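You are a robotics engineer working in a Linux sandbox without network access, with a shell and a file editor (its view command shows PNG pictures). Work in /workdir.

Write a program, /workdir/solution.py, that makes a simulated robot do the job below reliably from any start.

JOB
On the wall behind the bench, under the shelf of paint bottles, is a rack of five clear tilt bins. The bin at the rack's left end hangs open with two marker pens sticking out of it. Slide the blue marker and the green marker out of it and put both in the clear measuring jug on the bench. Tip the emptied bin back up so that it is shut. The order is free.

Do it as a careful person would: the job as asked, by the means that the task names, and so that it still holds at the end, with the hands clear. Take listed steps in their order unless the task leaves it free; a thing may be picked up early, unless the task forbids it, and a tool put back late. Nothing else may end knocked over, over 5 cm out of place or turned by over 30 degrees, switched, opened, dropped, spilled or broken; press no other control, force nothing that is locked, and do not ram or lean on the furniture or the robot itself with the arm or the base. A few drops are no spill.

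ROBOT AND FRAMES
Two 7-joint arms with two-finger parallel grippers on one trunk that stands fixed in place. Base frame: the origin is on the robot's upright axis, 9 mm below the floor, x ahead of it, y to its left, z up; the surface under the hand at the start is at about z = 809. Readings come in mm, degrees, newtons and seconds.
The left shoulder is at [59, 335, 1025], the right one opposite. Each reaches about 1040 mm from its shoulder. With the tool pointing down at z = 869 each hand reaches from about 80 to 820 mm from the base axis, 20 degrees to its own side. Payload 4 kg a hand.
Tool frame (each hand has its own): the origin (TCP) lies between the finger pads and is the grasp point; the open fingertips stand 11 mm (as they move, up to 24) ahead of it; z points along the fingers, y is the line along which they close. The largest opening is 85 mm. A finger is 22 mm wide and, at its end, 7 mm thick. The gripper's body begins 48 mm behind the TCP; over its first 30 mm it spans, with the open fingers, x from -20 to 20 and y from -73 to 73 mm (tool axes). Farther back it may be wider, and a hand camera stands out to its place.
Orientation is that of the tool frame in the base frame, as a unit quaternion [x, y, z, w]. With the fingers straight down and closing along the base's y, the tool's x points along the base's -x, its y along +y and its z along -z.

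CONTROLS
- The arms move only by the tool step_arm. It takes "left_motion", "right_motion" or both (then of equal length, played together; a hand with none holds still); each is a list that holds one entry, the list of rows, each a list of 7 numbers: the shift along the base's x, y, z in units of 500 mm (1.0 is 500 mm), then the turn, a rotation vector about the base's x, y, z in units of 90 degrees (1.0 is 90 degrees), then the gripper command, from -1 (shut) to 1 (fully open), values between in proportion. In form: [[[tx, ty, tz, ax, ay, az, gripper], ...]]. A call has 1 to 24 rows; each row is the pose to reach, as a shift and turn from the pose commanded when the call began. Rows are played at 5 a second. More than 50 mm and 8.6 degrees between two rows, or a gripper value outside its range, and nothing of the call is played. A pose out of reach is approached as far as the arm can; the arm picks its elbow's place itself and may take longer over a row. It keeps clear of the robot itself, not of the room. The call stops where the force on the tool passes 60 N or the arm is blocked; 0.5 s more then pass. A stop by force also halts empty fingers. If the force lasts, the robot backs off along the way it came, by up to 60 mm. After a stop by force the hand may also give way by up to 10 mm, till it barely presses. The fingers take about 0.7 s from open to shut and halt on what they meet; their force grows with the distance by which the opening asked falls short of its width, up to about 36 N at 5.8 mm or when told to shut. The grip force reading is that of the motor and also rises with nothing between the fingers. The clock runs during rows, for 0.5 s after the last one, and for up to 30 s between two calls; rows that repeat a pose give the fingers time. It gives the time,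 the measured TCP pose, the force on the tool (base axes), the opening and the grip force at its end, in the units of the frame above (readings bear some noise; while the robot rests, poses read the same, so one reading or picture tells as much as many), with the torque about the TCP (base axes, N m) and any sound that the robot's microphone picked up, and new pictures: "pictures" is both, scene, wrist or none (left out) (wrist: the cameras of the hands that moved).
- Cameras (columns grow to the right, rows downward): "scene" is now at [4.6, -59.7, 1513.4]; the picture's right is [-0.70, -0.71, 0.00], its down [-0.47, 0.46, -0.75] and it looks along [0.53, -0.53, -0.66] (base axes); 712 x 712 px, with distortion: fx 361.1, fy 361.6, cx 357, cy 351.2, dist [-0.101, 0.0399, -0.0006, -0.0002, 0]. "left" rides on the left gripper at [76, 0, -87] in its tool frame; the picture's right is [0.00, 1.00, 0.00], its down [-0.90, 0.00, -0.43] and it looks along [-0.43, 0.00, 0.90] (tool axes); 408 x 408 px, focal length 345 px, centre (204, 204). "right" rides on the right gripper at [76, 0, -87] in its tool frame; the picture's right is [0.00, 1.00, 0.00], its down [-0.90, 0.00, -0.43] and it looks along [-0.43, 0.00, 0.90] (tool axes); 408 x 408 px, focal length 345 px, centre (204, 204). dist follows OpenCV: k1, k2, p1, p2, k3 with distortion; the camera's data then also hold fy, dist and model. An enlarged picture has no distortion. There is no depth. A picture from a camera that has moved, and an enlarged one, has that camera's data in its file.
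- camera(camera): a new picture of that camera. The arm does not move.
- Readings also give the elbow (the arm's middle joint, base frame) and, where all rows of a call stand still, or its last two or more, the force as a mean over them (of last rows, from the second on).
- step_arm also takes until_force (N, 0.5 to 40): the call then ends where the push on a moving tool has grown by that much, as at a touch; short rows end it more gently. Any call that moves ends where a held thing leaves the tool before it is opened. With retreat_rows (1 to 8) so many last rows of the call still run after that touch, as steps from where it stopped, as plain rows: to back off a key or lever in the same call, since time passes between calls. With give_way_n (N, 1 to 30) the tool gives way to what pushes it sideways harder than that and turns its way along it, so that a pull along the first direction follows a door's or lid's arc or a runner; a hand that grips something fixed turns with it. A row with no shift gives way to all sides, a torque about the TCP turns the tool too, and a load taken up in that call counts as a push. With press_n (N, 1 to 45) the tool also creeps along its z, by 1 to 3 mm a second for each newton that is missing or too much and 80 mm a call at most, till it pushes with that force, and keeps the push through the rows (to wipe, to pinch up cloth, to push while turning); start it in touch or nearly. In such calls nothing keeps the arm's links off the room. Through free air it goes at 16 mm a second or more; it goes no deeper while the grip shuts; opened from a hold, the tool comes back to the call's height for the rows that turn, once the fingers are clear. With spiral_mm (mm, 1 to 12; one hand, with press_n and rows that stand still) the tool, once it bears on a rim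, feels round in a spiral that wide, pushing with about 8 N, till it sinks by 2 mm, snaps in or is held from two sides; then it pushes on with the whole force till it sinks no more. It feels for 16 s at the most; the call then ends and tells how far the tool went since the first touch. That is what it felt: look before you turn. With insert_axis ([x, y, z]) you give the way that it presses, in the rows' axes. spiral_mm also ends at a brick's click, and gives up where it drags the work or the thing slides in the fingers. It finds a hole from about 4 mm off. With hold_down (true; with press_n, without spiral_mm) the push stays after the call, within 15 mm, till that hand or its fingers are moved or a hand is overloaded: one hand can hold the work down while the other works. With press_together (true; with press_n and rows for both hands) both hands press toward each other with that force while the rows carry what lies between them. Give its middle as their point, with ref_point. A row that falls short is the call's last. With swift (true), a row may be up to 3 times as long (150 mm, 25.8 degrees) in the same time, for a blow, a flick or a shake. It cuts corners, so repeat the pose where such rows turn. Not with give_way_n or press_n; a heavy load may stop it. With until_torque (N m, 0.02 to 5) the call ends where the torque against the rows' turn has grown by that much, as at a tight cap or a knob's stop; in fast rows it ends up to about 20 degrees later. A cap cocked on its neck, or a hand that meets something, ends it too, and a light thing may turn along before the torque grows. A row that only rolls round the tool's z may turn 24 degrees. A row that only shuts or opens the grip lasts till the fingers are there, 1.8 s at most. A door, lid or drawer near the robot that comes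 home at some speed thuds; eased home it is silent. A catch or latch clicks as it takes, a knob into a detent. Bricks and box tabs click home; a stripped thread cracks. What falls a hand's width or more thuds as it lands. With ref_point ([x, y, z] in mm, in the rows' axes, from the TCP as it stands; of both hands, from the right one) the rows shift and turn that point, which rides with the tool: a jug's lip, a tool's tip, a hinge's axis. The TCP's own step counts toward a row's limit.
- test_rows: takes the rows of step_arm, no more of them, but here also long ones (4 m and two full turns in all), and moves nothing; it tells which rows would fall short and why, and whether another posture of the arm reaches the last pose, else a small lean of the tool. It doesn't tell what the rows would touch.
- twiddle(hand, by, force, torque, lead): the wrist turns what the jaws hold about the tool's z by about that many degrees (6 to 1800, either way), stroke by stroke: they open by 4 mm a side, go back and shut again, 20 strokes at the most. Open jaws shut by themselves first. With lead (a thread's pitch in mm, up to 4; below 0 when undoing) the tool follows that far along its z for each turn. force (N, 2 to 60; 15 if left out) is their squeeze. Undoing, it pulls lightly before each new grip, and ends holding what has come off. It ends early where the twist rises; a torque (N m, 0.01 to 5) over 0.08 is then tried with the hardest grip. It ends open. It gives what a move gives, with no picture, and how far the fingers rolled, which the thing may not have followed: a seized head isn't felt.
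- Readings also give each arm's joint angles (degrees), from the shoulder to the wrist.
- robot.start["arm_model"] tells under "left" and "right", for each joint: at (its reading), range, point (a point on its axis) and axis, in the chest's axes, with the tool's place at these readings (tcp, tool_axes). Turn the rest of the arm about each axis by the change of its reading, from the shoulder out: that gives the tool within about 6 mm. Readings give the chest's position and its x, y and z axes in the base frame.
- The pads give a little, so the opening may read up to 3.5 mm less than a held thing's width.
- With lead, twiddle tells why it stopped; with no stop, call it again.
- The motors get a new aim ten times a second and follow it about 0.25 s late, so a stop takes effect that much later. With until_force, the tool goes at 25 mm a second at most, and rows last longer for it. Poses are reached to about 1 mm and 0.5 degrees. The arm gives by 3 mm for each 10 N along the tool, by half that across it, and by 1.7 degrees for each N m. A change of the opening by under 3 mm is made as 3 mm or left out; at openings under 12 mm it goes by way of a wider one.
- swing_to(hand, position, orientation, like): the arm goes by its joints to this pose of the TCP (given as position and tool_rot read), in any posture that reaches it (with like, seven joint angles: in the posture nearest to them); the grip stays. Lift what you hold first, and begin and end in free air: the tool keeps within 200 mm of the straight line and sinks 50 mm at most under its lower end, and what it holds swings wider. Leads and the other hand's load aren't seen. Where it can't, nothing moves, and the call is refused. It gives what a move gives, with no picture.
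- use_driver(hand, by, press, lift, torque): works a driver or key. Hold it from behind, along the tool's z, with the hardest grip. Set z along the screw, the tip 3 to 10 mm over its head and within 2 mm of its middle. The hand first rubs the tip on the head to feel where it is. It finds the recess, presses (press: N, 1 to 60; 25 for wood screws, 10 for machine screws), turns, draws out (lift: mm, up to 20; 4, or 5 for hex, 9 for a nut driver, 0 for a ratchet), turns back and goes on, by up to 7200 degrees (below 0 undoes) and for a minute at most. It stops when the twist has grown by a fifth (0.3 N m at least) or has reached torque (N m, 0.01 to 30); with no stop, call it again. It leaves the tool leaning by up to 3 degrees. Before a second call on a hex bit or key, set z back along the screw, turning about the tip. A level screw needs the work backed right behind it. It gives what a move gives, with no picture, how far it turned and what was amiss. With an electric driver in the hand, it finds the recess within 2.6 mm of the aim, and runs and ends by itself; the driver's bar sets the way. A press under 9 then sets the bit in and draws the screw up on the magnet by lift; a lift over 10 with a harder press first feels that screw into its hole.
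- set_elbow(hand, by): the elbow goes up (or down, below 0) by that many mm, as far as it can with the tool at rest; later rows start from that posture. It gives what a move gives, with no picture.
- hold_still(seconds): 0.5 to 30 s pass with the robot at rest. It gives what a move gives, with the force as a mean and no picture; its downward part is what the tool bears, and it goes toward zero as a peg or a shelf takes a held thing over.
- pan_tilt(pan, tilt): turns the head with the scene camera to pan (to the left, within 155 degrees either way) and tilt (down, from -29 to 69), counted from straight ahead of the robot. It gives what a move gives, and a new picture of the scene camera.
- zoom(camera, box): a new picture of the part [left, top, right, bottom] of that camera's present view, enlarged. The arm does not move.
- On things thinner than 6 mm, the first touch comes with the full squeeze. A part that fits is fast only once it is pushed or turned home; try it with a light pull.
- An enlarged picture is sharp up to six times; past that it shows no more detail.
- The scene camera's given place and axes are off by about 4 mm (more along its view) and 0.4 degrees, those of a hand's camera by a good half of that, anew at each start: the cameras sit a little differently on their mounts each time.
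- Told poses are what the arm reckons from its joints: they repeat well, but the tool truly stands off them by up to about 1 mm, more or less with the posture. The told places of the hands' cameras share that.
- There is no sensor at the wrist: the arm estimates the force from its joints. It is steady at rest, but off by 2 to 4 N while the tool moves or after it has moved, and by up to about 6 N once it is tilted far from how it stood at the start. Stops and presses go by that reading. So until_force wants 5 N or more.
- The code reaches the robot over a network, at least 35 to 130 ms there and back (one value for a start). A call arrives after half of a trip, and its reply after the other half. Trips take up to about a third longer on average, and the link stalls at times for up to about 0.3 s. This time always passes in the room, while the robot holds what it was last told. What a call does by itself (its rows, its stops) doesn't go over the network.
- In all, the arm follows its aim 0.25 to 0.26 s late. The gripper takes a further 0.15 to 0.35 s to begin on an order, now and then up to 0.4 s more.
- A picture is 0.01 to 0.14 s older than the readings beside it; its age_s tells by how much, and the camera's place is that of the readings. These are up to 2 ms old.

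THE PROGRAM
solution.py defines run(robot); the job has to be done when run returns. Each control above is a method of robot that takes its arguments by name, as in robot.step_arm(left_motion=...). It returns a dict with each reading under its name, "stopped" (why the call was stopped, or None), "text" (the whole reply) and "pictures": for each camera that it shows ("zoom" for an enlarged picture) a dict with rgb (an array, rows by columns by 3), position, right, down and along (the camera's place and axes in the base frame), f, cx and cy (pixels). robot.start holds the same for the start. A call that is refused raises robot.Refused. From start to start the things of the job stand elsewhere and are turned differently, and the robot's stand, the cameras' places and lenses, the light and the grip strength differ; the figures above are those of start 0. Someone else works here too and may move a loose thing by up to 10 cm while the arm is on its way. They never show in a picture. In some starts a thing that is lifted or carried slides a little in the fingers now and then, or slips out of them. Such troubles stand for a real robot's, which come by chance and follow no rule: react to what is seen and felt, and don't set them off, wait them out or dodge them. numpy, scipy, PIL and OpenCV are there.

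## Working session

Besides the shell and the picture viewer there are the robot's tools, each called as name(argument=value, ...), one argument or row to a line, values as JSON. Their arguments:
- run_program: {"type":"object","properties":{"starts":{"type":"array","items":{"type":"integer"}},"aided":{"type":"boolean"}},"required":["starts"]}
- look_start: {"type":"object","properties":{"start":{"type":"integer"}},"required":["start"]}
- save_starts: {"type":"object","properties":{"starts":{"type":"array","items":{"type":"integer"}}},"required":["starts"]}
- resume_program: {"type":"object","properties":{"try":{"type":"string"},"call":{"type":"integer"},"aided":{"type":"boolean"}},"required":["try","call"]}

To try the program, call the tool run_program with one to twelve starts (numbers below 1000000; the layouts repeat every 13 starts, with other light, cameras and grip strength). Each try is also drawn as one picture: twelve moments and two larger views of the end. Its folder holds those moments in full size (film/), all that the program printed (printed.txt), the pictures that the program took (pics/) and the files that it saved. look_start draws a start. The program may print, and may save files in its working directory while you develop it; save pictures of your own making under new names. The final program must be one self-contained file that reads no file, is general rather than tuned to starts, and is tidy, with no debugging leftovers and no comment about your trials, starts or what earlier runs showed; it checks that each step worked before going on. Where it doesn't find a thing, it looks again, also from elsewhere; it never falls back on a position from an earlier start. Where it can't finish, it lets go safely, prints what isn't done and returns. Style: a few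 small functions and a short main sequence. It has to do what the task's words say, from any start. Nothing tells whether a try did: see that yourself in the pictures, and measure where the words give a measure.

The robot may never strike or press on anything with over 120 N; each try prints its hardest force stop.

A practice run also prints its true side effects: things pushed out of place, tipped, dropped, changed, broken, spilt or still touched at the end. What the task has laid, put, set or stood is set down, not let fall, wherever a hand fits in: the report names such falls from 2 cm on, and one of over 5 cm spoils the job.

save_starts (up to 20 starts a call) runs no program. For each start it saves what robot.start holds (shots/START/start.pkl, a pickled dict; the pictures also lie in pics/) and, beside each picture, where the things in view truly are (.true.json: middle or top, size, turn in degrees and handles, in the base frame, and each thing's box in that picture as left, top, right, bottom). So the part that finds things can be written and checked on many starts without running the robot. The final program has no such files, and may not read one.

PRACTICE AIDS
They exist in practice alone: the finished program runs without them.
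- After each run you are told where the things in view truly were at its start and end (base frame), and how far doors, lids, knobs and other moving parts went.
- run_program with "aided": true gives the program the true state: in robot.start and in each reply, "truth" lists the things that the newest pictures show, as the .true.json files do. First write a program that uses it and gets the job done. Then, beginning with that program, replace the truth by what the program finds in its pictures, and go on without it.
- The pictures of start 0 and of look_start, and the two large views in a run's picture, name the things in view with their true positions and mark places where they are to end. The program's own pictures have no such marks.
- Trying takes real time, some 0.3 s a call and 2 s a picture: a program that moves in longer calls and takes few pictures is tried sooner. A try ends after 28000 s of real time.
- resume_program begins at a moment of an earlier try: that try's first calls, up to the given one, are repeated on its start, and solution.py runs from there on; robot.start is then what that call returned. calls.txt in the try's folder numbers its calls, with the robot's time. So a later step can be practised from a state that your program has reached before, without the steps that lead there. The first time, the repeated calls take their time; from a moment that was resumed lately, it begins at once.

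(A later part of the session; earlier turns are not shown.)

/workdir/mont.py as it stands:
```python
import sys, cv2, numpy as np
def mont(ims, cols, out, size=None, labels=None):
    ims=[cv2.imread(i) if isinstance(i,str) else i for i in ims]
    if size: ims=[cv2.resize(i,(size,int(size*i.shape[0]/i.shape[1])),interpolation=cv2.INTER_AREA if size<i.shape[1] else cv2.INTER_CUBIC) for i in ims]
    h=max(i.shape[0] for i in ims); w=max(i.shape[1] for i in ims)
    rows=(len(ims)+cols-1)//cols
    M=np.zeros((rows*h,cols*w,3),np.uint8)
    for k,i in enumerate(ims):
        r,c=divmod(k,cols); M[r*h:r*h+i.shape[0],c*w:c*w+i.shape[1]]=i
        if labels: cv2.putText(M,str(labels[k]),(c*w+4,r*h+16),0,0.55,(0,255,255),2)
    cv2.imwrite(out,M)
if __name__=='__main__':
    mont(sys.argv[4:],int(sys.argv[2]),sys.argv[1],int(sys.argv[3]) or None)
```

View /workdir/tmp/a.png

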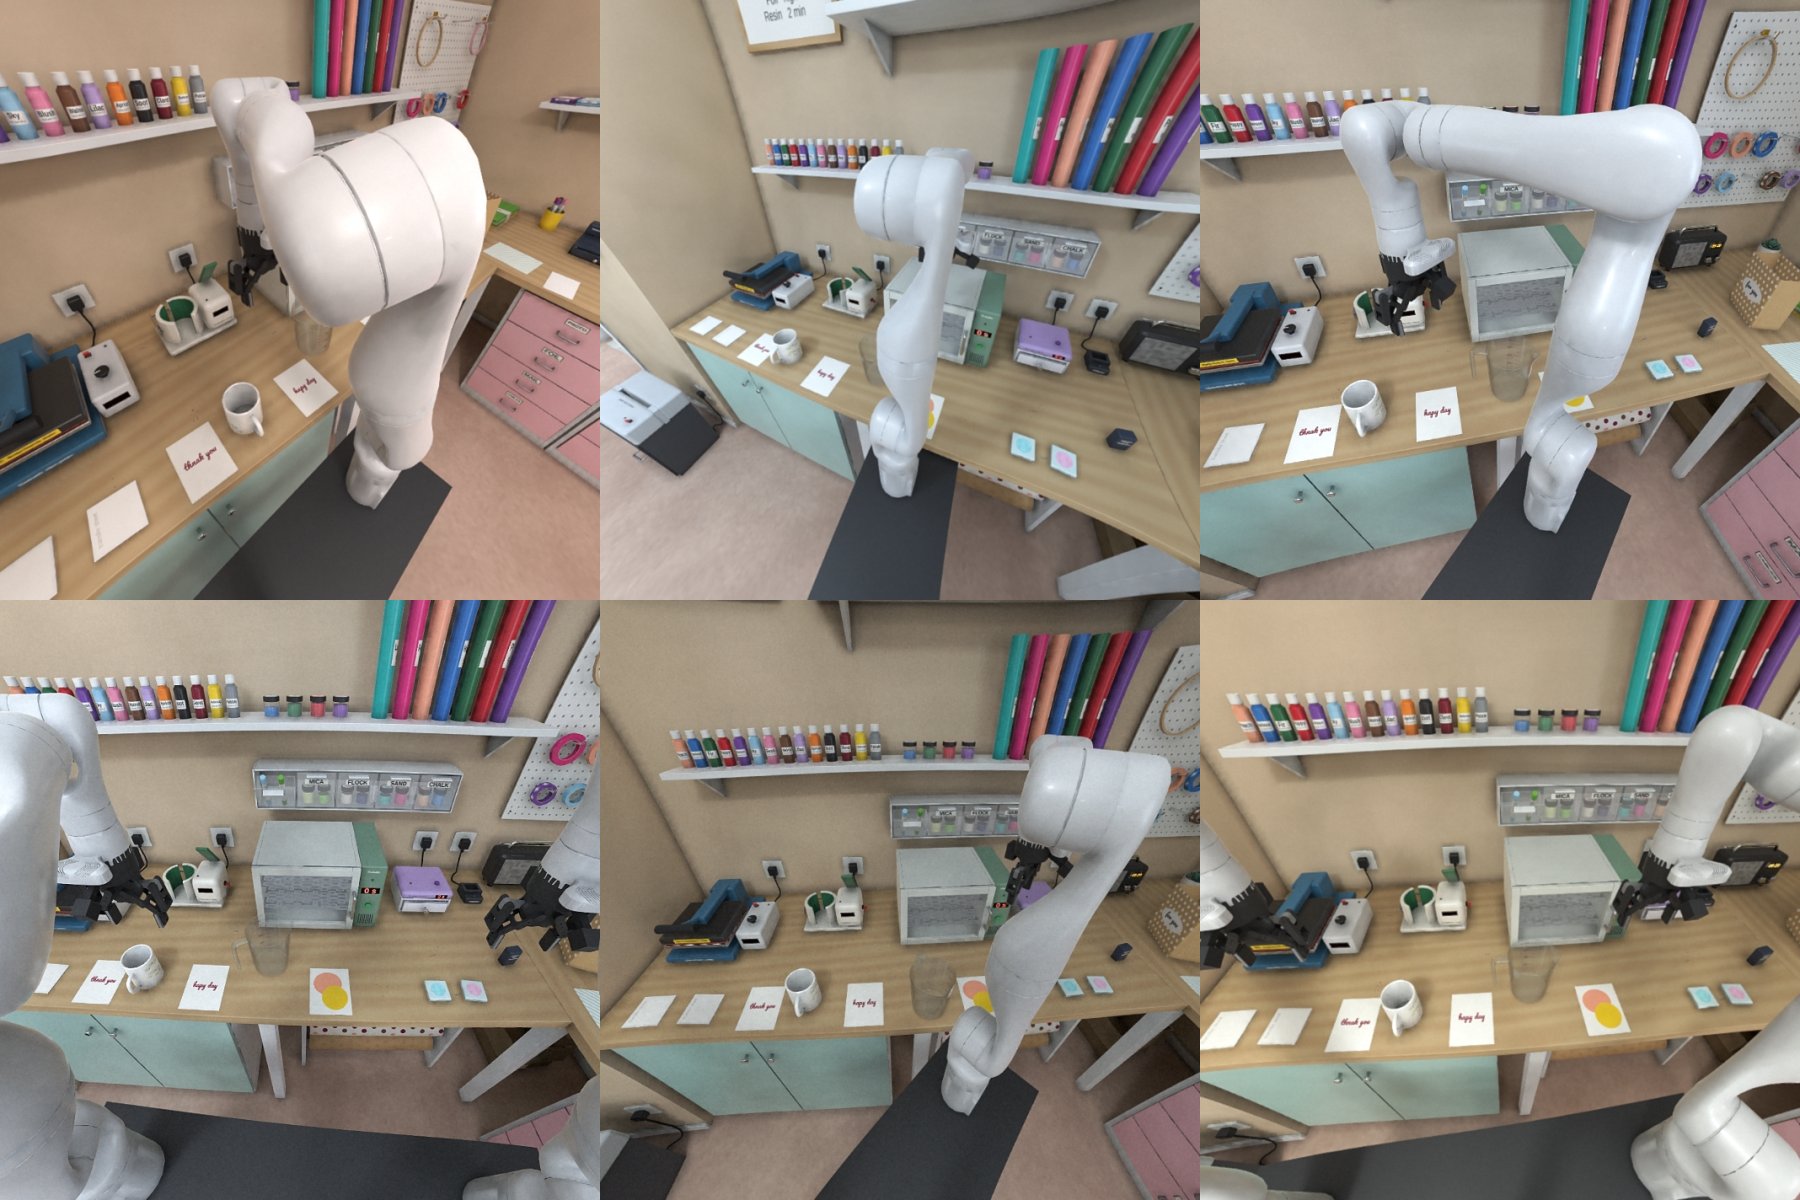

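View /workdir/tmp/b.png

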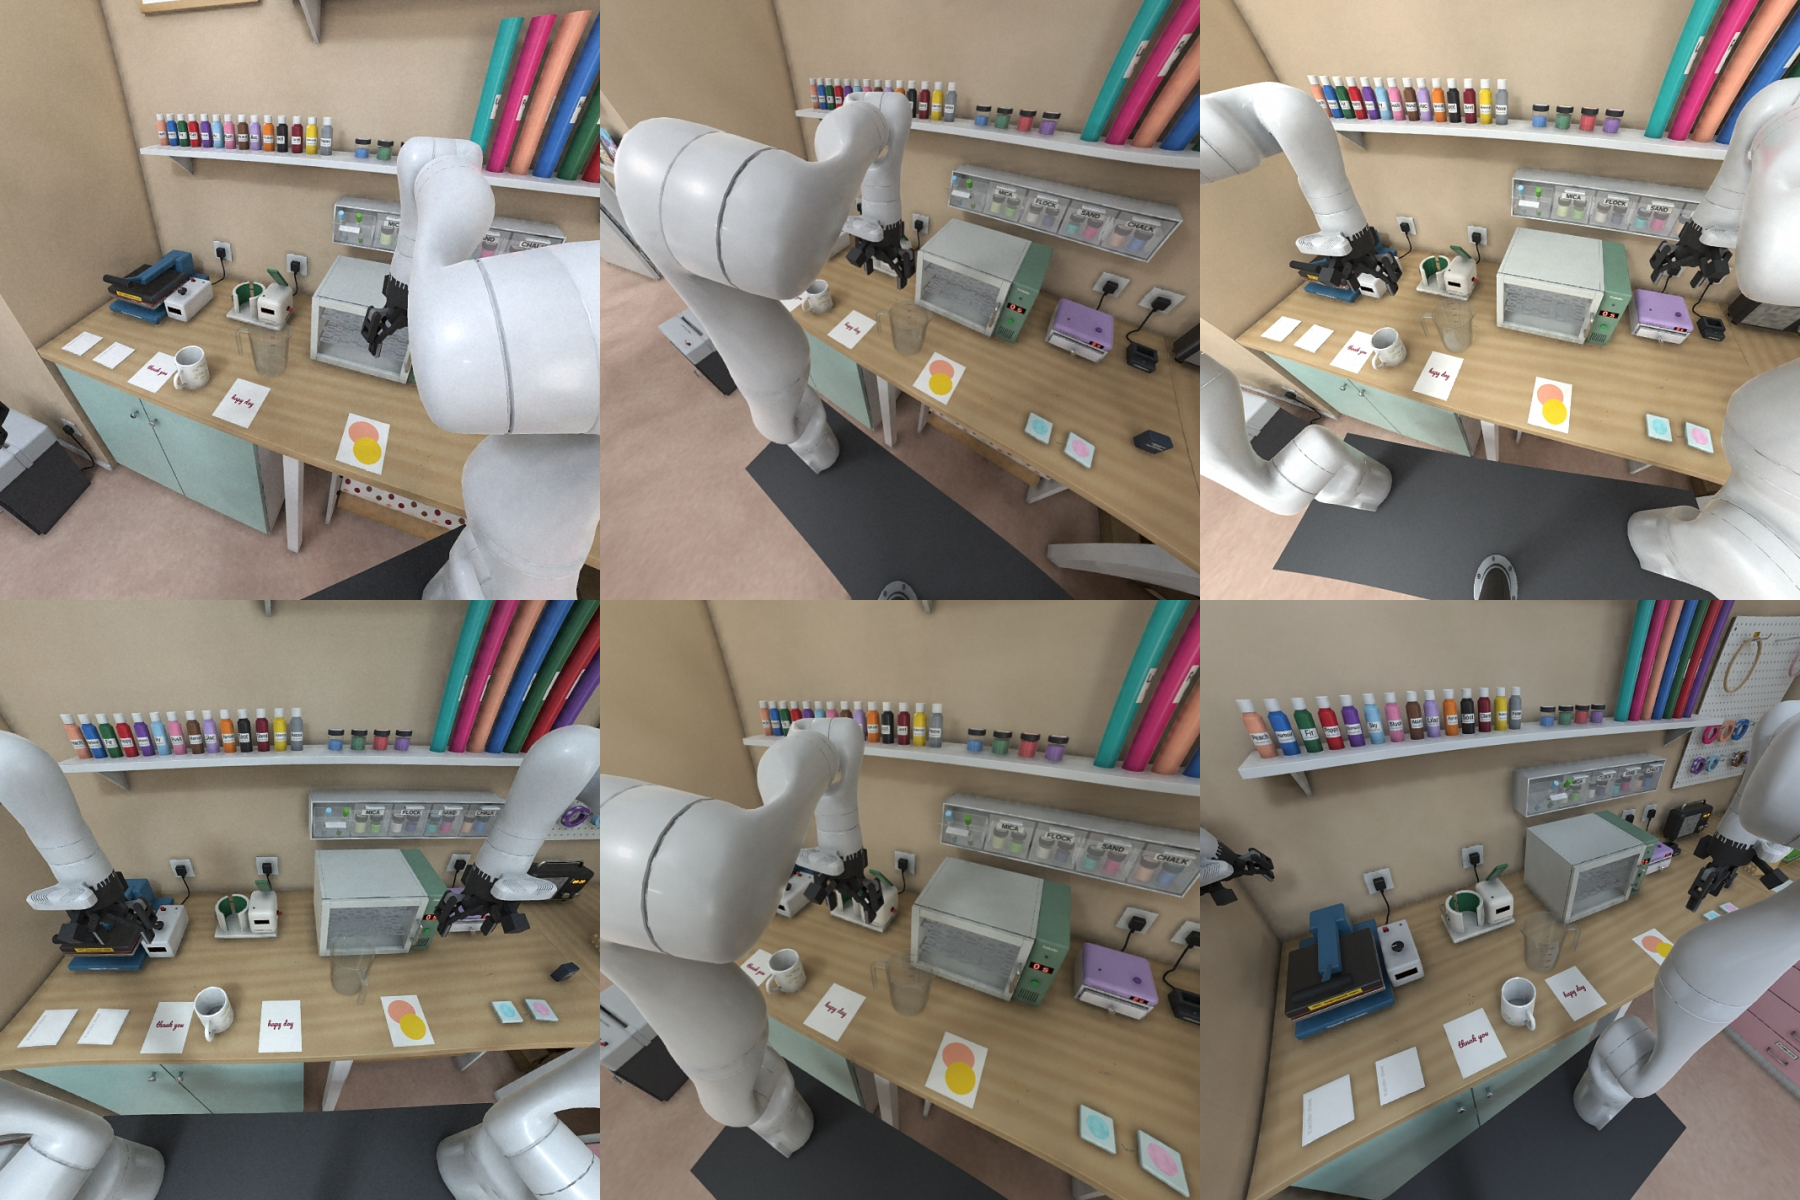

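```bash
cd /workdir; python3 -c "
import pickle,json
for s in range(13):
    d=pickle.load(open(f'shots/{s}/start.pkl','rb'))
    print(s,'L',d['left_position'],d['left_tool_rot'],'R',d['right_position'],d['right_tool_rot'],d['head pan, tilt'],d['chest position'])
    print('   ',d['left_joint angles'],d['right_joint angles'], d['pictures']['scene']['f'],d['pictures']['scene']['position'],d['pictures']['left']['f'],d['pictures']['right']['f'])
    seen=set()
    for c in ['scene','right','left']:
        for t in json.load(open(f'shots/{s}/pics/000_{c}.true.json'))['things']:
            if any(k in t['name'] for k in ['marker','jug','confetti bin']) or t['name']=='drying cabinet':
                t.pop('box',0)
                if str(t) not in seen: print('    ',list(t.values()))
                seen.add(str(t))
"
```

```text
0 L [485.4, 227.0, 1129.7] [0.0, 1.0, 0.0, 0.001] R [374.1, -335.2, 1129.2] [0.0, 1.0, 0.0, 0.001] [-44.6, 41.3] [0.1, 0.1, 1024.7]
    [-10.8, 20.9, -38.1, 69.8, 12.7, 93.3, 155.3] [-107.6, -17.4, -80.7, 89.8, -17.2, 92.9, -153.5] 361.1 [   4.6  -59.7 1513.4] 345.1 345.1
     ['measuring jug', [396.0, -517.0, 881.0], [173.0, 120.0, 145.0], -103.0, 0, [809.0, 954.0], [[378.0, -596.0, 888.0]]]
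     ['first confetti bin', [764.0, -595.0, 1157.0], [[695.0, -589.0, 1183.0]], 'turns', [-0.09, -1.0, 0.0], [769.0, -595.0, 1113.0], 38.0, [0.0, 38.0]]
1 L [373.8, 335.9, 1129.2] [-0.001, 1.0, -0.001, 0.0] R [163.5, -658.9, 1129.3] [0.0, 1.0, 0.0, 0.0] [-33.9, 39.6] [0.0, 0.1, 1024.7]
    [109.3, -33.6, 66.4, 92.8, 31.0, 100.4, 139.1] [-68.9, 4.1, 4.2, 87.0, -0.3, 89.0, -106.9] 397.2 [  15.5  -48.2 1516. ] 345.1 345.1
     ['marker pen', [647.0, -595.0, 1173.0], [15.0, 18.0, 150.0], -39.0, 38, [1109.0, 1237.0]]
     ['measuring jug', [338.0, -395.0, 877.0], [173.0, 120.0, 145.0], -63.0, 0, [804.0, 949.0], [[375.0, -467.0, 884.0]]]
     ['marker pen', [616.0, -634.0, 1173.0], [15.0, 18.0, 150.0], -39.0, 38, [1109.0, 1237.0]]
     ['first confetti bin', [659.0, -637.0, 1152.0], [[606.0, -594.0, 1179.0]], 'turns', [-0.63, -0.78, 0.0], [663.0, -640.0, 1108.0], 38.0, [0.0, 38.0]]
     ['drying cabinet', [492.0, -678.0, 924.0], [375.0, 260.0, 240.0], -129.0, 0, [804.0, 1044.0]]
2 L [373.4, 335.6, 1129.0] [0.0, 1.0, 0.0, 0.0] R [62.1, -673.1, 1129.3] [0.0, 1.0, 0.0, 0.0] [-71.6, 35.1] [0.1, 0.0, 1024.8]
    [-109.4, -21.3, -76.9, 89.9, -20.8, 94.8, -148.4] [-98.3, 4.2, -9.2, 86.9, 0.7, 89.0, -90.9] 306.8 [ -27.9  -84.4 1522.7] 345.1 345.1
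     ['measuring jug', [210.0, -604.0, 878.0], [173.0, 120.0, 145.0], -95.0, 0, [805.0, 950.0], [[203.0, -684.0, 885.0]]]
     ['drying cabinet', [52.0, -867.0, 925.0], [375.0, 260.0, 240.0], 176.0, 0, [805.0, 1045.0]]
3 L [373.4, 335.3, 1129.6] [-0.001, 1.0, 0.002, 0.001] R [373.6, -335.1, 1129.6] [-0.001, 1.0, -0.002, 0.0] [-53.6, 37.9] [0.1, 0.1, 1025.0]
    [-67.7, 29.4, -105.5, 89.9, 28.8, 97.7, 144.1] [80.4, -7.2, 74.0, 92.9, 7.1, 89.1, 173.4] 380.6 [  -4.1  -70.3 1518.4] 345.1 345.1
     ['marker pen', [613.0, -736.0, 1163.0], [15.0, 18.0, 150.0], -42.0, 38, [1099.0, 1226.0]]
     ['measuring jug', [299.0, -506.0, 867.0], [173.0, 120.0, 145.0], 30.0, 0, [794.0, 939.0], [[368.0, -465.0, 874.0]]]
     ['marker pen', [579.0, -774.0, 1163.0], [15.0, 18.0, 150.0], -42.0, 38, [1099.0, 1226.0]]
     ['first confetti bin', [623.0, -779.0, 1142.0], [[571.0, -733.0, 1168.0]], 'turns', [-0.66, -0.75, 0.0], [626.0, -782.0, 1098.0], 38.0, [0.0, 38.0]]
4 L [373.6, 335.3, 1129.5] [0.0, 1.0, 0.0, 0.0] R [373.4, -335.7, 1128.7] [0.001, 1.0, 0.0, -0.001] [4.6, 40.6] [-0.0, 0.2, 1024.8]
    [-108.0, -18.5, -79.5, 89.9, -18.2, 93.4, -152.1] [79.7, 20.9, 111.0, 93.1, -19.5, 94.5, -149.0] 356.0 [  29.2    6.9 1514.4] 345.1 345.1
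     ['marker pen', [888.0, 187.0, 1162.0], [15.0, 18.0, 150.0], 3.0, 38, [1098.0, 1226.0]]
     ['measuring jug', [535.0, 152.0, 866.0], [173.0, 120.0, 145.0], 122.0, 0, [793.0, 938.0], [[493.0, 220.0, 873.0]]]
     ['marker pen', [891.0, 137.0, 1162.0], [15.0, 18.0, 150.0], 3.0, 38, [1098.0, 1226.0]]
     ['first confetti bin', [925.0, 164.0, 1141.0], [[856.0, 160.0, 1168.0]], 'turns', [0.05, -1.0, 0.0], [930.0, 164.0, 1097.0], 38.0, [0.0, 38.0]]
5 L [373.1, 336.0, 1129.6] [-0.001, 1.0, 0.0, 0.0] R [163.8, -655.5, 1129.3] [0.0, 1.0, 0.0, 0.0] [-46.4, 36.8] [-0.1, 0.0, 1024.9]
    [-107.6, -17.6, -80.3, 89.9, -17.3, 93.1, -153.3] [-94.6, 4.8, -24.3, 86.7, 2.0, 88.9, -109.7] 325.2 [   4.7  -63.8 1520.1] 345.1 345.1
     ['marker pen', [607.0, -709.0, 1171.0], [15.0, 18.0, 150.0], -43.0, 38, [1107.0, 1235.0]]
     ['measuring jug', [261.0, -442.0, 875.0], [173.0, 120.0, 145.0], -29.0, 0, [802.0, 947.0], [[331.0, -481.0, 882.0]]]
     ['marker pen', [573.0, -746.0, 1171.0], [15.0, 18.0, 150.0], -43.0, 38, [1107.0, 1235.0]]
     ['first confetti bin', [616.0, -751.0, 1150.0], [[565.0, -705.0, 1177.0]], 'turns', [-0.68, -0.73, 0.0], [620.0, -755.0, 1106.0], 38.0, [0.0, 38.0]]
     ['drying cabinet', [446.0, -782.0, 922.0], [375.0, 260.0, 240.0], -133.0, 0, [802.0, 1042.0]]
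6 L [373.3, 335.0, 1128.8] [0.0, 1.0, -0.001, -0.001] R [374.0, -335.6, 1129.3] [0.001, 1.0, 0.001, 0.0] [-7.7, 40.9] [0.0, 0.0, 1024.7]
    [111.2, -35.8, 64.8, 92.9, 32.6, 102.0, 136.2] [115.0, -40.1, 61.6, 92.7, 36.0, 105.5, 130.8] 339.8 [  28.6  -11.4 1514. ] 345.1 345.1
     ['marker pen', [814.0, -154.0, 1174.0], [15.0, 18.0, 150.0], -4.0, 38, [1110.0, 1238.0]]
     ['measuring jug', [460.0, -129.0, 878.0], [173.0, 120.0, 145.0], 85.0, 0, [806.0, 951.0], [[466.0, -49.0, 885.0]]]
     ['marker pen', [811.0, -204.0, 1174.0], [15.0, 18.0, 150.0], -4.0, 38, [1111.0, 1238.0]]
     ['first confetti bin', [848.0, -181.0, 1154.0], [[779.0, -177.0, 1180.0]], 'turns', [-0.06, -1.0, 0.0], [853.0, -181.0, 1110.0], 38.0, [0.0, 38.0]]
     ['drying cabinet', [736.0, -312.0, 926.0], [375.0, 260.0, 240.0], -94.0, 0, [806.0, 1046.0]]
7 L [373.5, 335.0, 1129.2] [0.001, 1.0, 0.0, 0.0] R [373.7, -335.9, 1129.7] [0.002, 1.0, 0.001, 0.002] [-18.7, 34.3] [-0.1, 0.0, 1024.8]
    [-109.3, -21.3, -77.0, 89.9, -20.9, 94.8, -148.5] [-109.3, -21.1, -76.9, 89.9, -20.8, 94.7, -148.6] 377.9 [  28.8  -28.7 1524.1] 345.1 345.1
     ['marker pen', [848.0, -445.0, 1163.0], [15.0, 18.0, 150.0], -39.0, 38, [1099.0, 1227.0]]
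     ['measuring jug', [718.0, -155.0, 867.0], [173.0, 120.0, 145.0], 63.0, 0, [794.0, 939.0], [[755.0, -84.0, 874.0]]]
     ['marker pen', [817.0, -484.0, 1163.0], [15.0, 18.0, 150.0], -39.0, 38, [1099.0, 1227.0]]
     ['first confetti bin', [860.0, -487.0, 1142.0], [[807.0, -444.0, 1169.0]], 'turns', [-0.63, -0.77, 0.0], [864.0, -491.0, 1098.0], 38.0, [0.0, 38.0]]
     ['drying cabinet', [693.0, -528.0, 914.0], [375.0, 260.0, 240.0], -129.0, 0, [794.0, 1034.0]]
8 L [373.6, 335.5, 1129.2] [0.0, 1.0, 0.0, 0.0] R [373.5, -335.6, 1129.3] [0.0, 1.0, 0.0, 0.0] [34.8, 43.7] [0.1, -0.2, 1024.6]
    [-106.9, -15.2, -82.9, 89.9, -15.1, 92.1, -156.3] [116.8, -42.0, 60.0, 92.8, 37.4, 107.4, 128.2] 307.8 [  12.4   47.5 1509.8] 345.1 345.1
     ['marker pen', [830.0, 377.0, 1173.0], [15.0, 18.0, 150.0], 2.0, 38, [1109.0, 1237.0]]
     ['measuring jug', [445.0, 328.0, 877.0], [173.0, 120.0, 145.0], 116.0, 0, [805.0, 950.0], [[411.0, 400.0, 884.0]]]
     ['marker pen', [832.0, 327.0, 1173.0], [15.0, 18.0, 150.0], 2.0, 38, [1110.0, 1237.0]]
     ['first confetti bin', [867.0, 353.0, 1153.0], [[798.0, 350.0, 1179.0]], 'turns', [0.03, -1.0, 0.0], [872.0, 353.0, 1109.0], 38.0, [0.0, 38.0]]
9 L [373.8, 336.0, 1129.6] [0.0, 1.0, 0.001, 0.001] R [499.6, -335.0, 1129.4] [0.0, 1.0, 0.0, 0.001] [7.8, 45.2] [0.0, 0.0, 1024.8]
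    [-67.0, 30.6, -106.4, 89.8, 29.7, 98.4, 142.9] [39.1, 25.0, 66.6, 72.0, -23.1, 96.8, -157.6] 299.6 [  25.3   11.1 1507.7] 345.1 345.1
     ['marker pen', [771.0, 46.0, 1163.0], [15.0, 18.0, 150.0], -7.0, 38, [1100.0, 1227.0]]
     ['measuring jug', [484.0, 230.0, 867.0], [173.0, 120.0, 145.0], 101.0, 0, [795.0, 940.0], [[468.0, 309.0, 875.0]]]
     ['marker pen', [765.0, -4.0, 1163.0], [15.0, 18.0, 150.0], -7.0, 38, [1100.0, 1227.0]]
     ['first confetti bin', [804.0, 17.0, 1143.0], [[735.0, 25.0, 1169.0]], 'turns', [-0.12, -0.99, 0.0], [809.0, 16.0, 1099.0], 38.0, [0.0, 38.0]]
     ['drying cabinet', [685.0, -108.0, 915.0], [375.0, 260.0, 240.0], -97.0, 0, [795.0, 1035.0]]
10 L [373.3, 335.6, 1129.1] [0.0, 1.0, 0.0, -0.001] R [373.5, -335.6, 1129.1] [0.0, 1.0, 0.0, 0.0] [-0.9, 39.6] [-0.2, -0.1, 1024.9]
    [111.2, -35.7, 64.8, 92.8, 32.7, 102.1, 136.3] [115.0, -40.0, 61.6, 92.8, 36.0, 105.5, 130.8] 317.7 [ 3.0200e+01 -1.4000e+00  1.5159e+03] 345.1 345.1
     ['marker pen', [782.0, -94.0, 1171.0], [15.0, 18.0, 150.0], 0.0, 39, [1108.0, 1234.0]]
     ['measuring jug', [461.0, -150.0, 875.0], [173.0, 120.0, 145.0], -169.0, 0, [802.0, 947.0], [[382.0, -166.0, 882.0]]]
     ['marker pen', [782.0, -144.0, 1171.0], [15.0, 18.0, 150.0], 0.0, 38, [1107.0, 1235.0]]
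     ['first confetti bin', [817.0, -119.0, 1150.0], [[748.0, -119.0, 1177.0]], 'turns', [0.01, -1.0, 0.0], [822.0, -119.0, 1106.0], 38.0, [0.0, 38.0]]
     ['drying cabinet', [714.0, -257.0, 922.0], [375.0, 260.0, 240.0], -90.0, 0, [802.0, 1042.0]]
11 L [374.0, 335.4, 1129.1] [-0.001, 1.0, 0.001, 0.0] R [373.3, -335.5, 1129.0] [0.0, 1.0, -0.001, 0.0] [26.8, 37.9] [-0.1, -0.1, 1024.7]
    [-107.0, -15.5, -82.8, 89.8, -15.2, 92.1, -156.3] [116.9, -42.0, 60.0, 92.8, 37.4, 107.4, 128.2] 347.7 [  22.    39.4 1518.5] 345.1 345.1
     ['marker pen', [750.0, 255.0, 1172.0], [15.0, 18.0, 150.0], 2.0, 38, [1109.0, 1236.0]]
     ['measuring jug', [427.0, 240.0, 876.0], [173.0, 120.0, 145.0], 106.0, 0, [804.0, 949.0], [[405.0, 317.0, 884.0]]]
     ['marker pen', [751.0, 205.0, 1172.0], [15.0, 18.0, 150.0], 2.0, 38, [1109.0, 1236.0]]
     ['first confetti bin', [786.0, 231.0, 1152.0], [[717.0, 229.0, 1178.0]], 'turns', [0.03, -1.0, 0.0], [791.0, 232.0, 1108.0], 38.0, [0.0, 38.0]]
12 L [748.4, 159.6, 1129.5] [0.001, 0.969, -0.062, 0.24] R [163.5, -655.7, 1128.9] [0.0, 1.0, 0.0, 0.0] [-33.6, 39.9] [-0.1, 0.0, 1024.8]
    [34.3, 41.3, 54.6, 48.5, -42.6, 75.1, -175.3] [-97.7, 5.0, -27.8, 86.6, 2.3, 88.9, -110.0] 347.1 [  15.6  -47.7 1515.4] 345.1 345.1
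     ['marker pen', [690.0, -654.0, 1170.0], [15.0, 18.0, 150.0], -7.0, 39, [1107.0, 1233.0]]
     ['measuring jug', [406.0, -463.0, 874.0], [173.0, 120.0, 145.0], -118.0, 0, [801.0, 946.0], [[368.0, -534.0, 881.0]]]
     ['marker pen', [684.0, -704.0, 1170.0], [15.0, 18.0, 150.0], -7.0, 38, [1106.0, 1234.0]]
     ['first confetti bin', [722.0, -683.0, 1149.0], [[654.0, -675.0, 1176.0]], 'turns', [-0.12, -0.99, 0.0], [727.0, -684.0, 1105.0], 38.0, [0.0, 38.0]]
```

```bash
cd /workdir; cat > lib_dev.py <<'E'
import numpy as np, cv2, pickle, json
from scipy.spatial.transform import Rotation as Rot
class H:
    def __init__(s, robot, side):
        s.r=robot; s.side=side; s.last=robot.start; s.grip=1.0
    @property
    def pos(s): return np.array(s.last[s.side+'_position'])
    @property
    def rot(s): return Rot.from_quat(s.last[s.side+'_tool_rot'])
    def rows(s,pos,rot,step=40,turn=7):
        d=np.array(pos)-s.pos; w=np.degrees((rot*s.rot.inv()).as_rotvec())
        n=int(max(1,np.ceil(np.linalg.norm(d)/step),np.ceil(np.linalg.norm(w)/turn)))
        return [[*(d*k/n/500),*(w*k/n/90),s.grip] for k in range(1,n+1)]
    def go(s,pos=None,rot=None,gap=None,step=40,turn=7,**kw):
        pos=s.pos if pos is None else pos; rot=s.rot if rot is None else rot
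        if gap is not None: s.grip=gap/42.5-1
        while True:
            rows=s.rows(pos,rot,step,turn)
            s.last=s.r.step_arm(**{s.side+'_motion':[[list(map(float,r)) for r in rows[:24]]]},**kw)
            if len(rows)<=24 or s.last['stopped']: break
        s.show('go',pos,rot)
        return s.last
    def show(s,tag,pos=None,rot=None):
        l=s.last;h=s.side
        e='' if pos is None else f"err {np.round(s.pos-pos,1)} {np.degrees((rot*s.rot.inv()).magnitude()):.1f}"
        print(tag,l['time_s'],s.pos,e,'J',l[h+'_joint angles'],'E',l[h+'_elbow'],'F',l[h+'_ft_force'],'gap',l[h+'_finger_gap'],l[h+'_grasp_force'],l['stopped'])
def tool(yaw,tilt,roll=0):
    return Rot.from_euler('ZYZ',[yaw,180-tilt,roll],degrees=True)
def proj(pic,P):
    P=np.asarray(P,float)-pic['position']; z=P@pic['along']; x=P@pic['right']/z; y=P@pic['down']/z
    if 'dist' in pic:
        k1,k2,p1,p2,k3=pic['dist']; r=x*x+y*y; g=1+k1*r+k2*r*r+k3*r**3
        x,y=x*g+2*p1*x*y+p2*(r+2*x*x),y*g+p1*(r+2*y*y)+2*p2*x*y
    return np.stack([pic['cx']+pic['f']*x,pic['cy']+pic.get('fy',pic['f'])*y],-1)
def things(rep,name):
    t=rep['truth']
    if isinstance(t,dict): t=t.get('things',[x for v in t.values() for x in (v['things'] if isinstance(v,dict) else v)])
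    return [x for x in t if x['name']==name]
E
cat > e1.py <<'E'
def run(robot):
    st=robot.start
    print(str(st['truth'])[:1500])
    b=things(st,'first confetti bin')[0]; jug=things(st,'measuring jug')[0]
    pens=things(st,'marker pen')
    pic=st['pictures']['scene']
    for P,h in ((b['centre'],45),(jug['centre'],70),(b['centre'],150)):
        u,v=proj(pic,P)
        z=robot.zoom(camera='scene',box=[int(u-h),int(v-h),int(u+h),int(v+h)])
        print(z['text'],{k:(v if k!='rgb' else v.shape) for k,v in z['pictures']['zoom'].items()}, list(z))
    h=H(robot,'left')
    ax=np.array(b['axis']); n=np.array([-ax[1],ax[0],0]); yaw=np.degrees(np.arctan2(n[1],n[0]))
    piv=np.array(b['pivot']); up=np.array([0,0,1.])
    a=-n*np.sin(np.radians(38))+up*np.cos(np.radians(38))
    mid=(np.array(pens[0]['centre'])+pens[1]['centre'])/2+75*a
    J=np.array(jug['centre'])
    h.go([J[0],J[1],J[2]+72+170],tool(yaw,0),pictures='both'); print(h.last['text'])
    h.go(mid+130*a,tool(yaw,38),pictures='both')
    h.go(mid+50*a,tool(yaw,38),gap=40,pictures='both')
    h.go(mid+60*a-60*n,tool(yaw,60),pictures='both')
    h.go(mid-100*n-150*ax,tool(yaw-45,60),gap=85,pictures='both')
    z=robot.zoom(camera='left',box=[50,50,350,350])
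    print(z['text'],{k:(v if k!='rgb' else v.shape) for k,v in z['pictures']['zoom'].items()}, list(z))
E
cat lib_dev.py e1.py > solution.py
```

```text
(no output)
```

run_program(
  starts=[4],
  aided=true,
)

```text
start 4: the program ran to its end; ended at 10 s after 9 calls; force stops 0; side effects: none; picture: runs/003_start4/film.png
truly, at the start (base frame, mm): marker pen middle [888.0, 187.0, 1162.0], turned 3.0 degrees; measuring jug middle [535.0, 152.0, 866.0], turned 122.0 degrees; marker pen middle [891.0, 137.0, 1162.0], turned 3.0 degrees; first confetti bin middle [925.0, 164.0, 1141.0], turned to 38.0 degrees (shut 0.0, open 38.0); wrapped mug blank middle [439.0, 479.0, 841.0], turned -87.0 degrees; misprinted card middle [448.0, 309.0, 794.0], turned -87.0 degrees; filled resin mold middle [481.0, -320.0, 799.0], turned 2.0 degrees; filled resin mold middle [487.0, -420.0, 799.0], turned -3.0 degrees; battery pack middle [594.0, -555.0, 824.0], turned -77.0 degrees; misprinted card middle [432.0, 608.0, 794.0], turned -87.0 degrees
truly, at the end (base frame, mm): marker pen middle [888.0, 187.0, 1162.0], turned 3.0 degrees; measuring jug middle [535.0, 152.0, 866.0], turned 122.0 degrees; marker pen middle [891.0, 137.0, 1162.0], turned 3.0 degrees; first confetti bin middle [925.0, 164.0, 1141.0], turned to 38.0 degrees (shut 0.0, open 38.0); acrylic paint bottle middle [942.0, 319.0, 1403.0], turned -75.0 degrees; acrylic paint bottle middle [945.0, 274.0, 1403.0], turned -86.0 degrees; acrylic paint bottle middle [940.0, 365.0, 1403.0], turned -92.0 degrees; mug press clamp lever middle [824.0, 384.0, 968.0], turned to 0.0 degrees (shut 0.0, open 50.0); acrylic paint bottle middle [935.0, 412.0, 1403.0], turned -104.0 degrees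; glitter jar middle [951.0, 168.0, 1378.0], turned -102.0 degrees; acrylic paint bottle middle [934.0, 458.0, 1403.0], turned -73.0 degrees; acrylic paint bottle middle [934.0, 504.0, 1403.0], turned -93.0 degrees; glitter jar middle [952.0, 105.0, 1378.0], turned -107.0 degrees; mica jar middle [967.0, 66.0, 1126.0], turned -104.0 degrees; filled resin mold middle [481.0, -320.0, 799.0], turned 2.0 degrees; first mica bin middle [960.0, 41.0, 1135.0], turned to -0.0 degrees (shut 0.0, open 38.0)
truly, parts that move: first confetti bin turns from 0 (shut) to 38 (open) degrees: 38 at the start, 38 to 38 on the way, 38 at the end; drying cabinet door turns from 0 (shut) to 115 (open) degrees: 0 at the start, 0 to 0 on the way, 0 at the end; drying cabinet start key slides from 0 (shut) to 4 (open) mm: -0 at the start, -0 to -0 on the way, -0 at the end; mug press clamp lever turns from 0 (shut) to 50 (open) degrees: 0 at the start, 0 to 0 on the way, 0 at the end; mug press power switch turns from 0 (shut) to 40 (open) degrees: -0 at the start, -0 to -0 on the way, -0 at the end; first mica bin turns from 0 (shut) to 38 (open) degrees: -0 at the start, -0 to -0 on the way, -0 at the end
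 f, cx and cy of its own', 'truth', 'pictures']
2.24 times; it has an f, cx and cy of its own {'position': array([  29.2,    6.9, 1514.4]), 'right': array([ 0.0801, -0.9968,  0.    ]), 'down': array([-0.6484, -0.0521, -0.7595]), 'along': array([ 0.757 ,  0.0608, -0.6505]), 'f': 797.8, 'cx': 435.1, 'cy': 633.1, 'age_s': 0.045, 'rgb': (712, 712, 3)} ['stopped', 'text', '2.24 times; it has an f, cx and cy of its own', 'truth', 'pictures']
go 2.3 [ 535.   151.9 1107.2] err [ 0.  -0.1 -0.8] 0.2 J [-130.6, -41.9, -102.4, 57.8, -42.7, 106.1, -172.9] E [235.9, 105.0, 1333.8] F [-1.2, 0.8, 0.0] gap 85.1 0.0 None
time_s: 2.3
left_position: [535.0, 151.9, 1107.2]
left_tool_rot: [-0.024, 1.0, 0.0, -0.001]
left_ft_force: [-1.2, 0.8, 0.0]
left_torque: [-0.16, -0.17, -0.06]
left_finger_gap: 85.1
left_grasp_force: 0.0
left_joint angles: [-130.6, -41.9, -102.4, 57.8, -42.7, 106.1, -172.9]
left_elbow: [235.9, 105.0, 1333.8]
right_position: [373.3, -335.8, 1128.6]
right_tool_rot: [0.001, 1.0, -0.001, 0.0]
right_ft_force: [-1.4, 0.4, -0.5]
right_torque: [0.05, -0.23, 0.0]
right_finger_gap: 85.1
right_grasp_force: 0.1
right_joint angles: [79.7, 20.9, 111.0, 93.1, -19.5, 94.5, -149.0]
right_elbow: [102.1, -178.9, 1416.2]
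left joints allow a turn about the tool's z of: [360.0, -10.0]
chest position: [-0.0, 0.2, 1024.8]
chest axes: [[1.0, -0.0001, 0.0], [0.0001, 1.0, 0.0], [0.0, 0.0, 1.0]]
head pan, tilt: [4.6, 40.6]
go 4.4 [ 633.4  154.5 1201.1] err [-129.9   -1.2 -122.4] 21.3 J [-142.1, -51.4, -65.5, 34.5, -84.9, 117.6, -175.4] E [317.1, 119.1, 1282.9] F [-1.2, 2.0, 0.3] gap 85.1 0.0 None
go 5.9 [ 641.9  156.  1203.4] err [-170.6   -2.2  -57.1] 19.9 J [-142.9, -52.3, -62.3, 34.2, -88.6, 117.4, -175.5] E [322.8, 120.1, 1278.1] F [-1.9, 1.4, 0.0] gap 40.1 0.0 None
go 7.7 [ 746.1  154.8 1269.1] err [-0.3 -0.   0.7] 0.4 J [-125.7, -61.8, -53.3, 68.2, -95.8, 76.1, -159.2] E [271.1, 22.1, 1219.2] F [-0.5, 2.6, -2.0] gap 40.1 0.1 None
go 9.7 [ 735.7  303.9 1220.9] err [-0.1 -0.8 -0.2] 0.6 J [-164.4, -49.7, -88.2, 66.8, -115.3, 106.1, -99.2] E [370.1, 231.0, 1292.1] F [-0.2, 3.3, -1.0] gap 85.1 0.1 None
1.36 times; it has an f, cx and cy of its own {'position': array([ 652.1,  380.8, 1198.4]), 'right': array([0.675 , 0.7377, 0.0068]), 'down': array([ 0.052 , -0.0567,  0.997 ]), 'along': array([ 0.736 , -0.6726, -0.0767]), 'f': 469.4, 'cx': 209.4, 'cy': 209.4, 'age_s': 0.047, 'rgb': (408, 408, 3)} ['stopped', 'text', '1.36 times; it has an f, cx and cy of its own', 'truth', 'pictures']
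```

```bash
cd /workdir; ls runs/003_start4 runs/003_start4/pics runs/003_start4/film; head -c 1800 runs/003_start4/printed.txt; cat runs/003_start4/calls.txt | cut -c1-200; python3 mont.py tmp/a.png 3 660 runs/003_start4/pics/*zoom*.png;  python3 mont.py tmp/b.png 3 612 runs/003_start4/pics/*left*.png
```

```text
runs/003_start4:
calls.txt
film
film.png
pics
printed.txt
solution.py

runs/003_start4/film:
00_0s.png
01_2s.png
02_2s.png
03_4s.png
04_4s.png
05_6s.png
06_6s.png
07_8s.png
08_8s.png
09_10s.png
10_10s.png
11_10s.png

runs/003_start4/pics:
000_left.json
000_left.png
000_right.json
000_right.png
000_scene.json
000_scene.png
001_zoom.json
001_zoom.png
002_zoom.json
002_zoom.png
003_zoom.json
003_zoom.png
004_left.json
004_left.png
004_scene.json
004_scene.png
005_left.json
005_left.png
005_scene.json
005_scene.png
006_left.json
006_left.png
006_scene.json
006_scene.png
007_left.json
007_left.png
007_scene.json
007_scene.png
008_left.json
008_left.png
008_scene.json
008_scene.png
009_zoom.json
009_zoom.png
[{'name': 'marker pen', 'centre': [888.0, 187.0, 1162.0], 'size': [15.0, 18.0, 150.0], 'yaw': 3.0, 'tilt': 38, 'foot_top_z': [1098.0, 1226.0]}, {'name': 'measuring jug', 'centre': [535.0, 152.0, 866.0], 'size': [173.0, 120.0, 145.0], 'yaw': 122.0, 'tilt': 0, 'foot_top_z': [793.0, 938.0], 'handles': [[493.0, 220.0, 873.0]]}, {'name': 'marker pen', 'centre': [891.0, 137.0, 1162.0], 'size': [15.0, 18.0, 150.0], 'yaw': 3.0, 'tilt': 38, 'foot_top_z': [1098.0, 1226.0]}, {'name': 'first confetti bin', 'centre': [925.0, 164.0, 1141.0], 'handles': [[856.0, 160.0, 1168.0]], 'moves': 'turns', 'axis': [0.05, -1.0, 0.0], 'pivot': [930.0, 164.0, 1097.0], 'now': 38.0, 'shut_open': [0.0, 38.0]}, {'name': 'wrapped mug blank', 'centre': [439.0, 479.0, 841.0], 'size': [82.0, 121.0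, 96.0], 'yaw': -87.0, 'tilt': 0, 'foot_top_z': [793.0, 889.0]}, {'name': 'misprinted card', 'centre': [448.0, 309.0, 794.0], 'size': [108.0, 140.0, 1.0], 'yaw': -87.0, 'tilt': 0, 'foot_top_z': [793.0, 795.0]}, {'name': 'filled resin mold', 'centre': [481.0, -320.0, 799.0], 'size': [60.0, 60.0, 12.0], 'yaw': 2.0, 'tilt': 0, 'foot_top_z': [793.0, 805.0]}, {'name': 'filled resin mold', 'centre': [487.0, -420.0, 799.0], 'size': [60.0, 60.0, 12.0], 'yaw': -3.0, 'tilt': 0, 'foot_top_z': [793.0, 805.0]}, {'name': 'battery pack', 'centre': [594.0, -555.0, 824.0], 'size': [42.0, 26.0, 62.0], 'yaw': -77.0, 'tilt': 0, 'foot_top_z': [793.0, 855.0]}, {'name': 'misprinted card', 'centre': [432.0, 608.0, 794.0], 'size': [108.0, 140.
7.63 times; it has an f, cx and cy of its own {'position': array([  29.2,    6.9, 1514.4]), 'right': array([ 0.0801, -0.9968,  0.    ]), 'down': array([-0.6485, -0.0521, -0.7595]), 'along': array([ 0.757 ,  0.0608, -0.6505]), 'f': 2714.6, 'cx': 613.8, 'cy': 1256.5, 'age_s': 0.035, 'rgb': (712, 712,1 0.1 s zoom
2 0.1 s zoom
3 0.2 s zoom
4 2.3 s step_arm
5 4.4 s step_arm
6 5.9 s step_arm
7 7.7 s step_arm
8 9.7 s step_arm
9 9.7 s zoom
```

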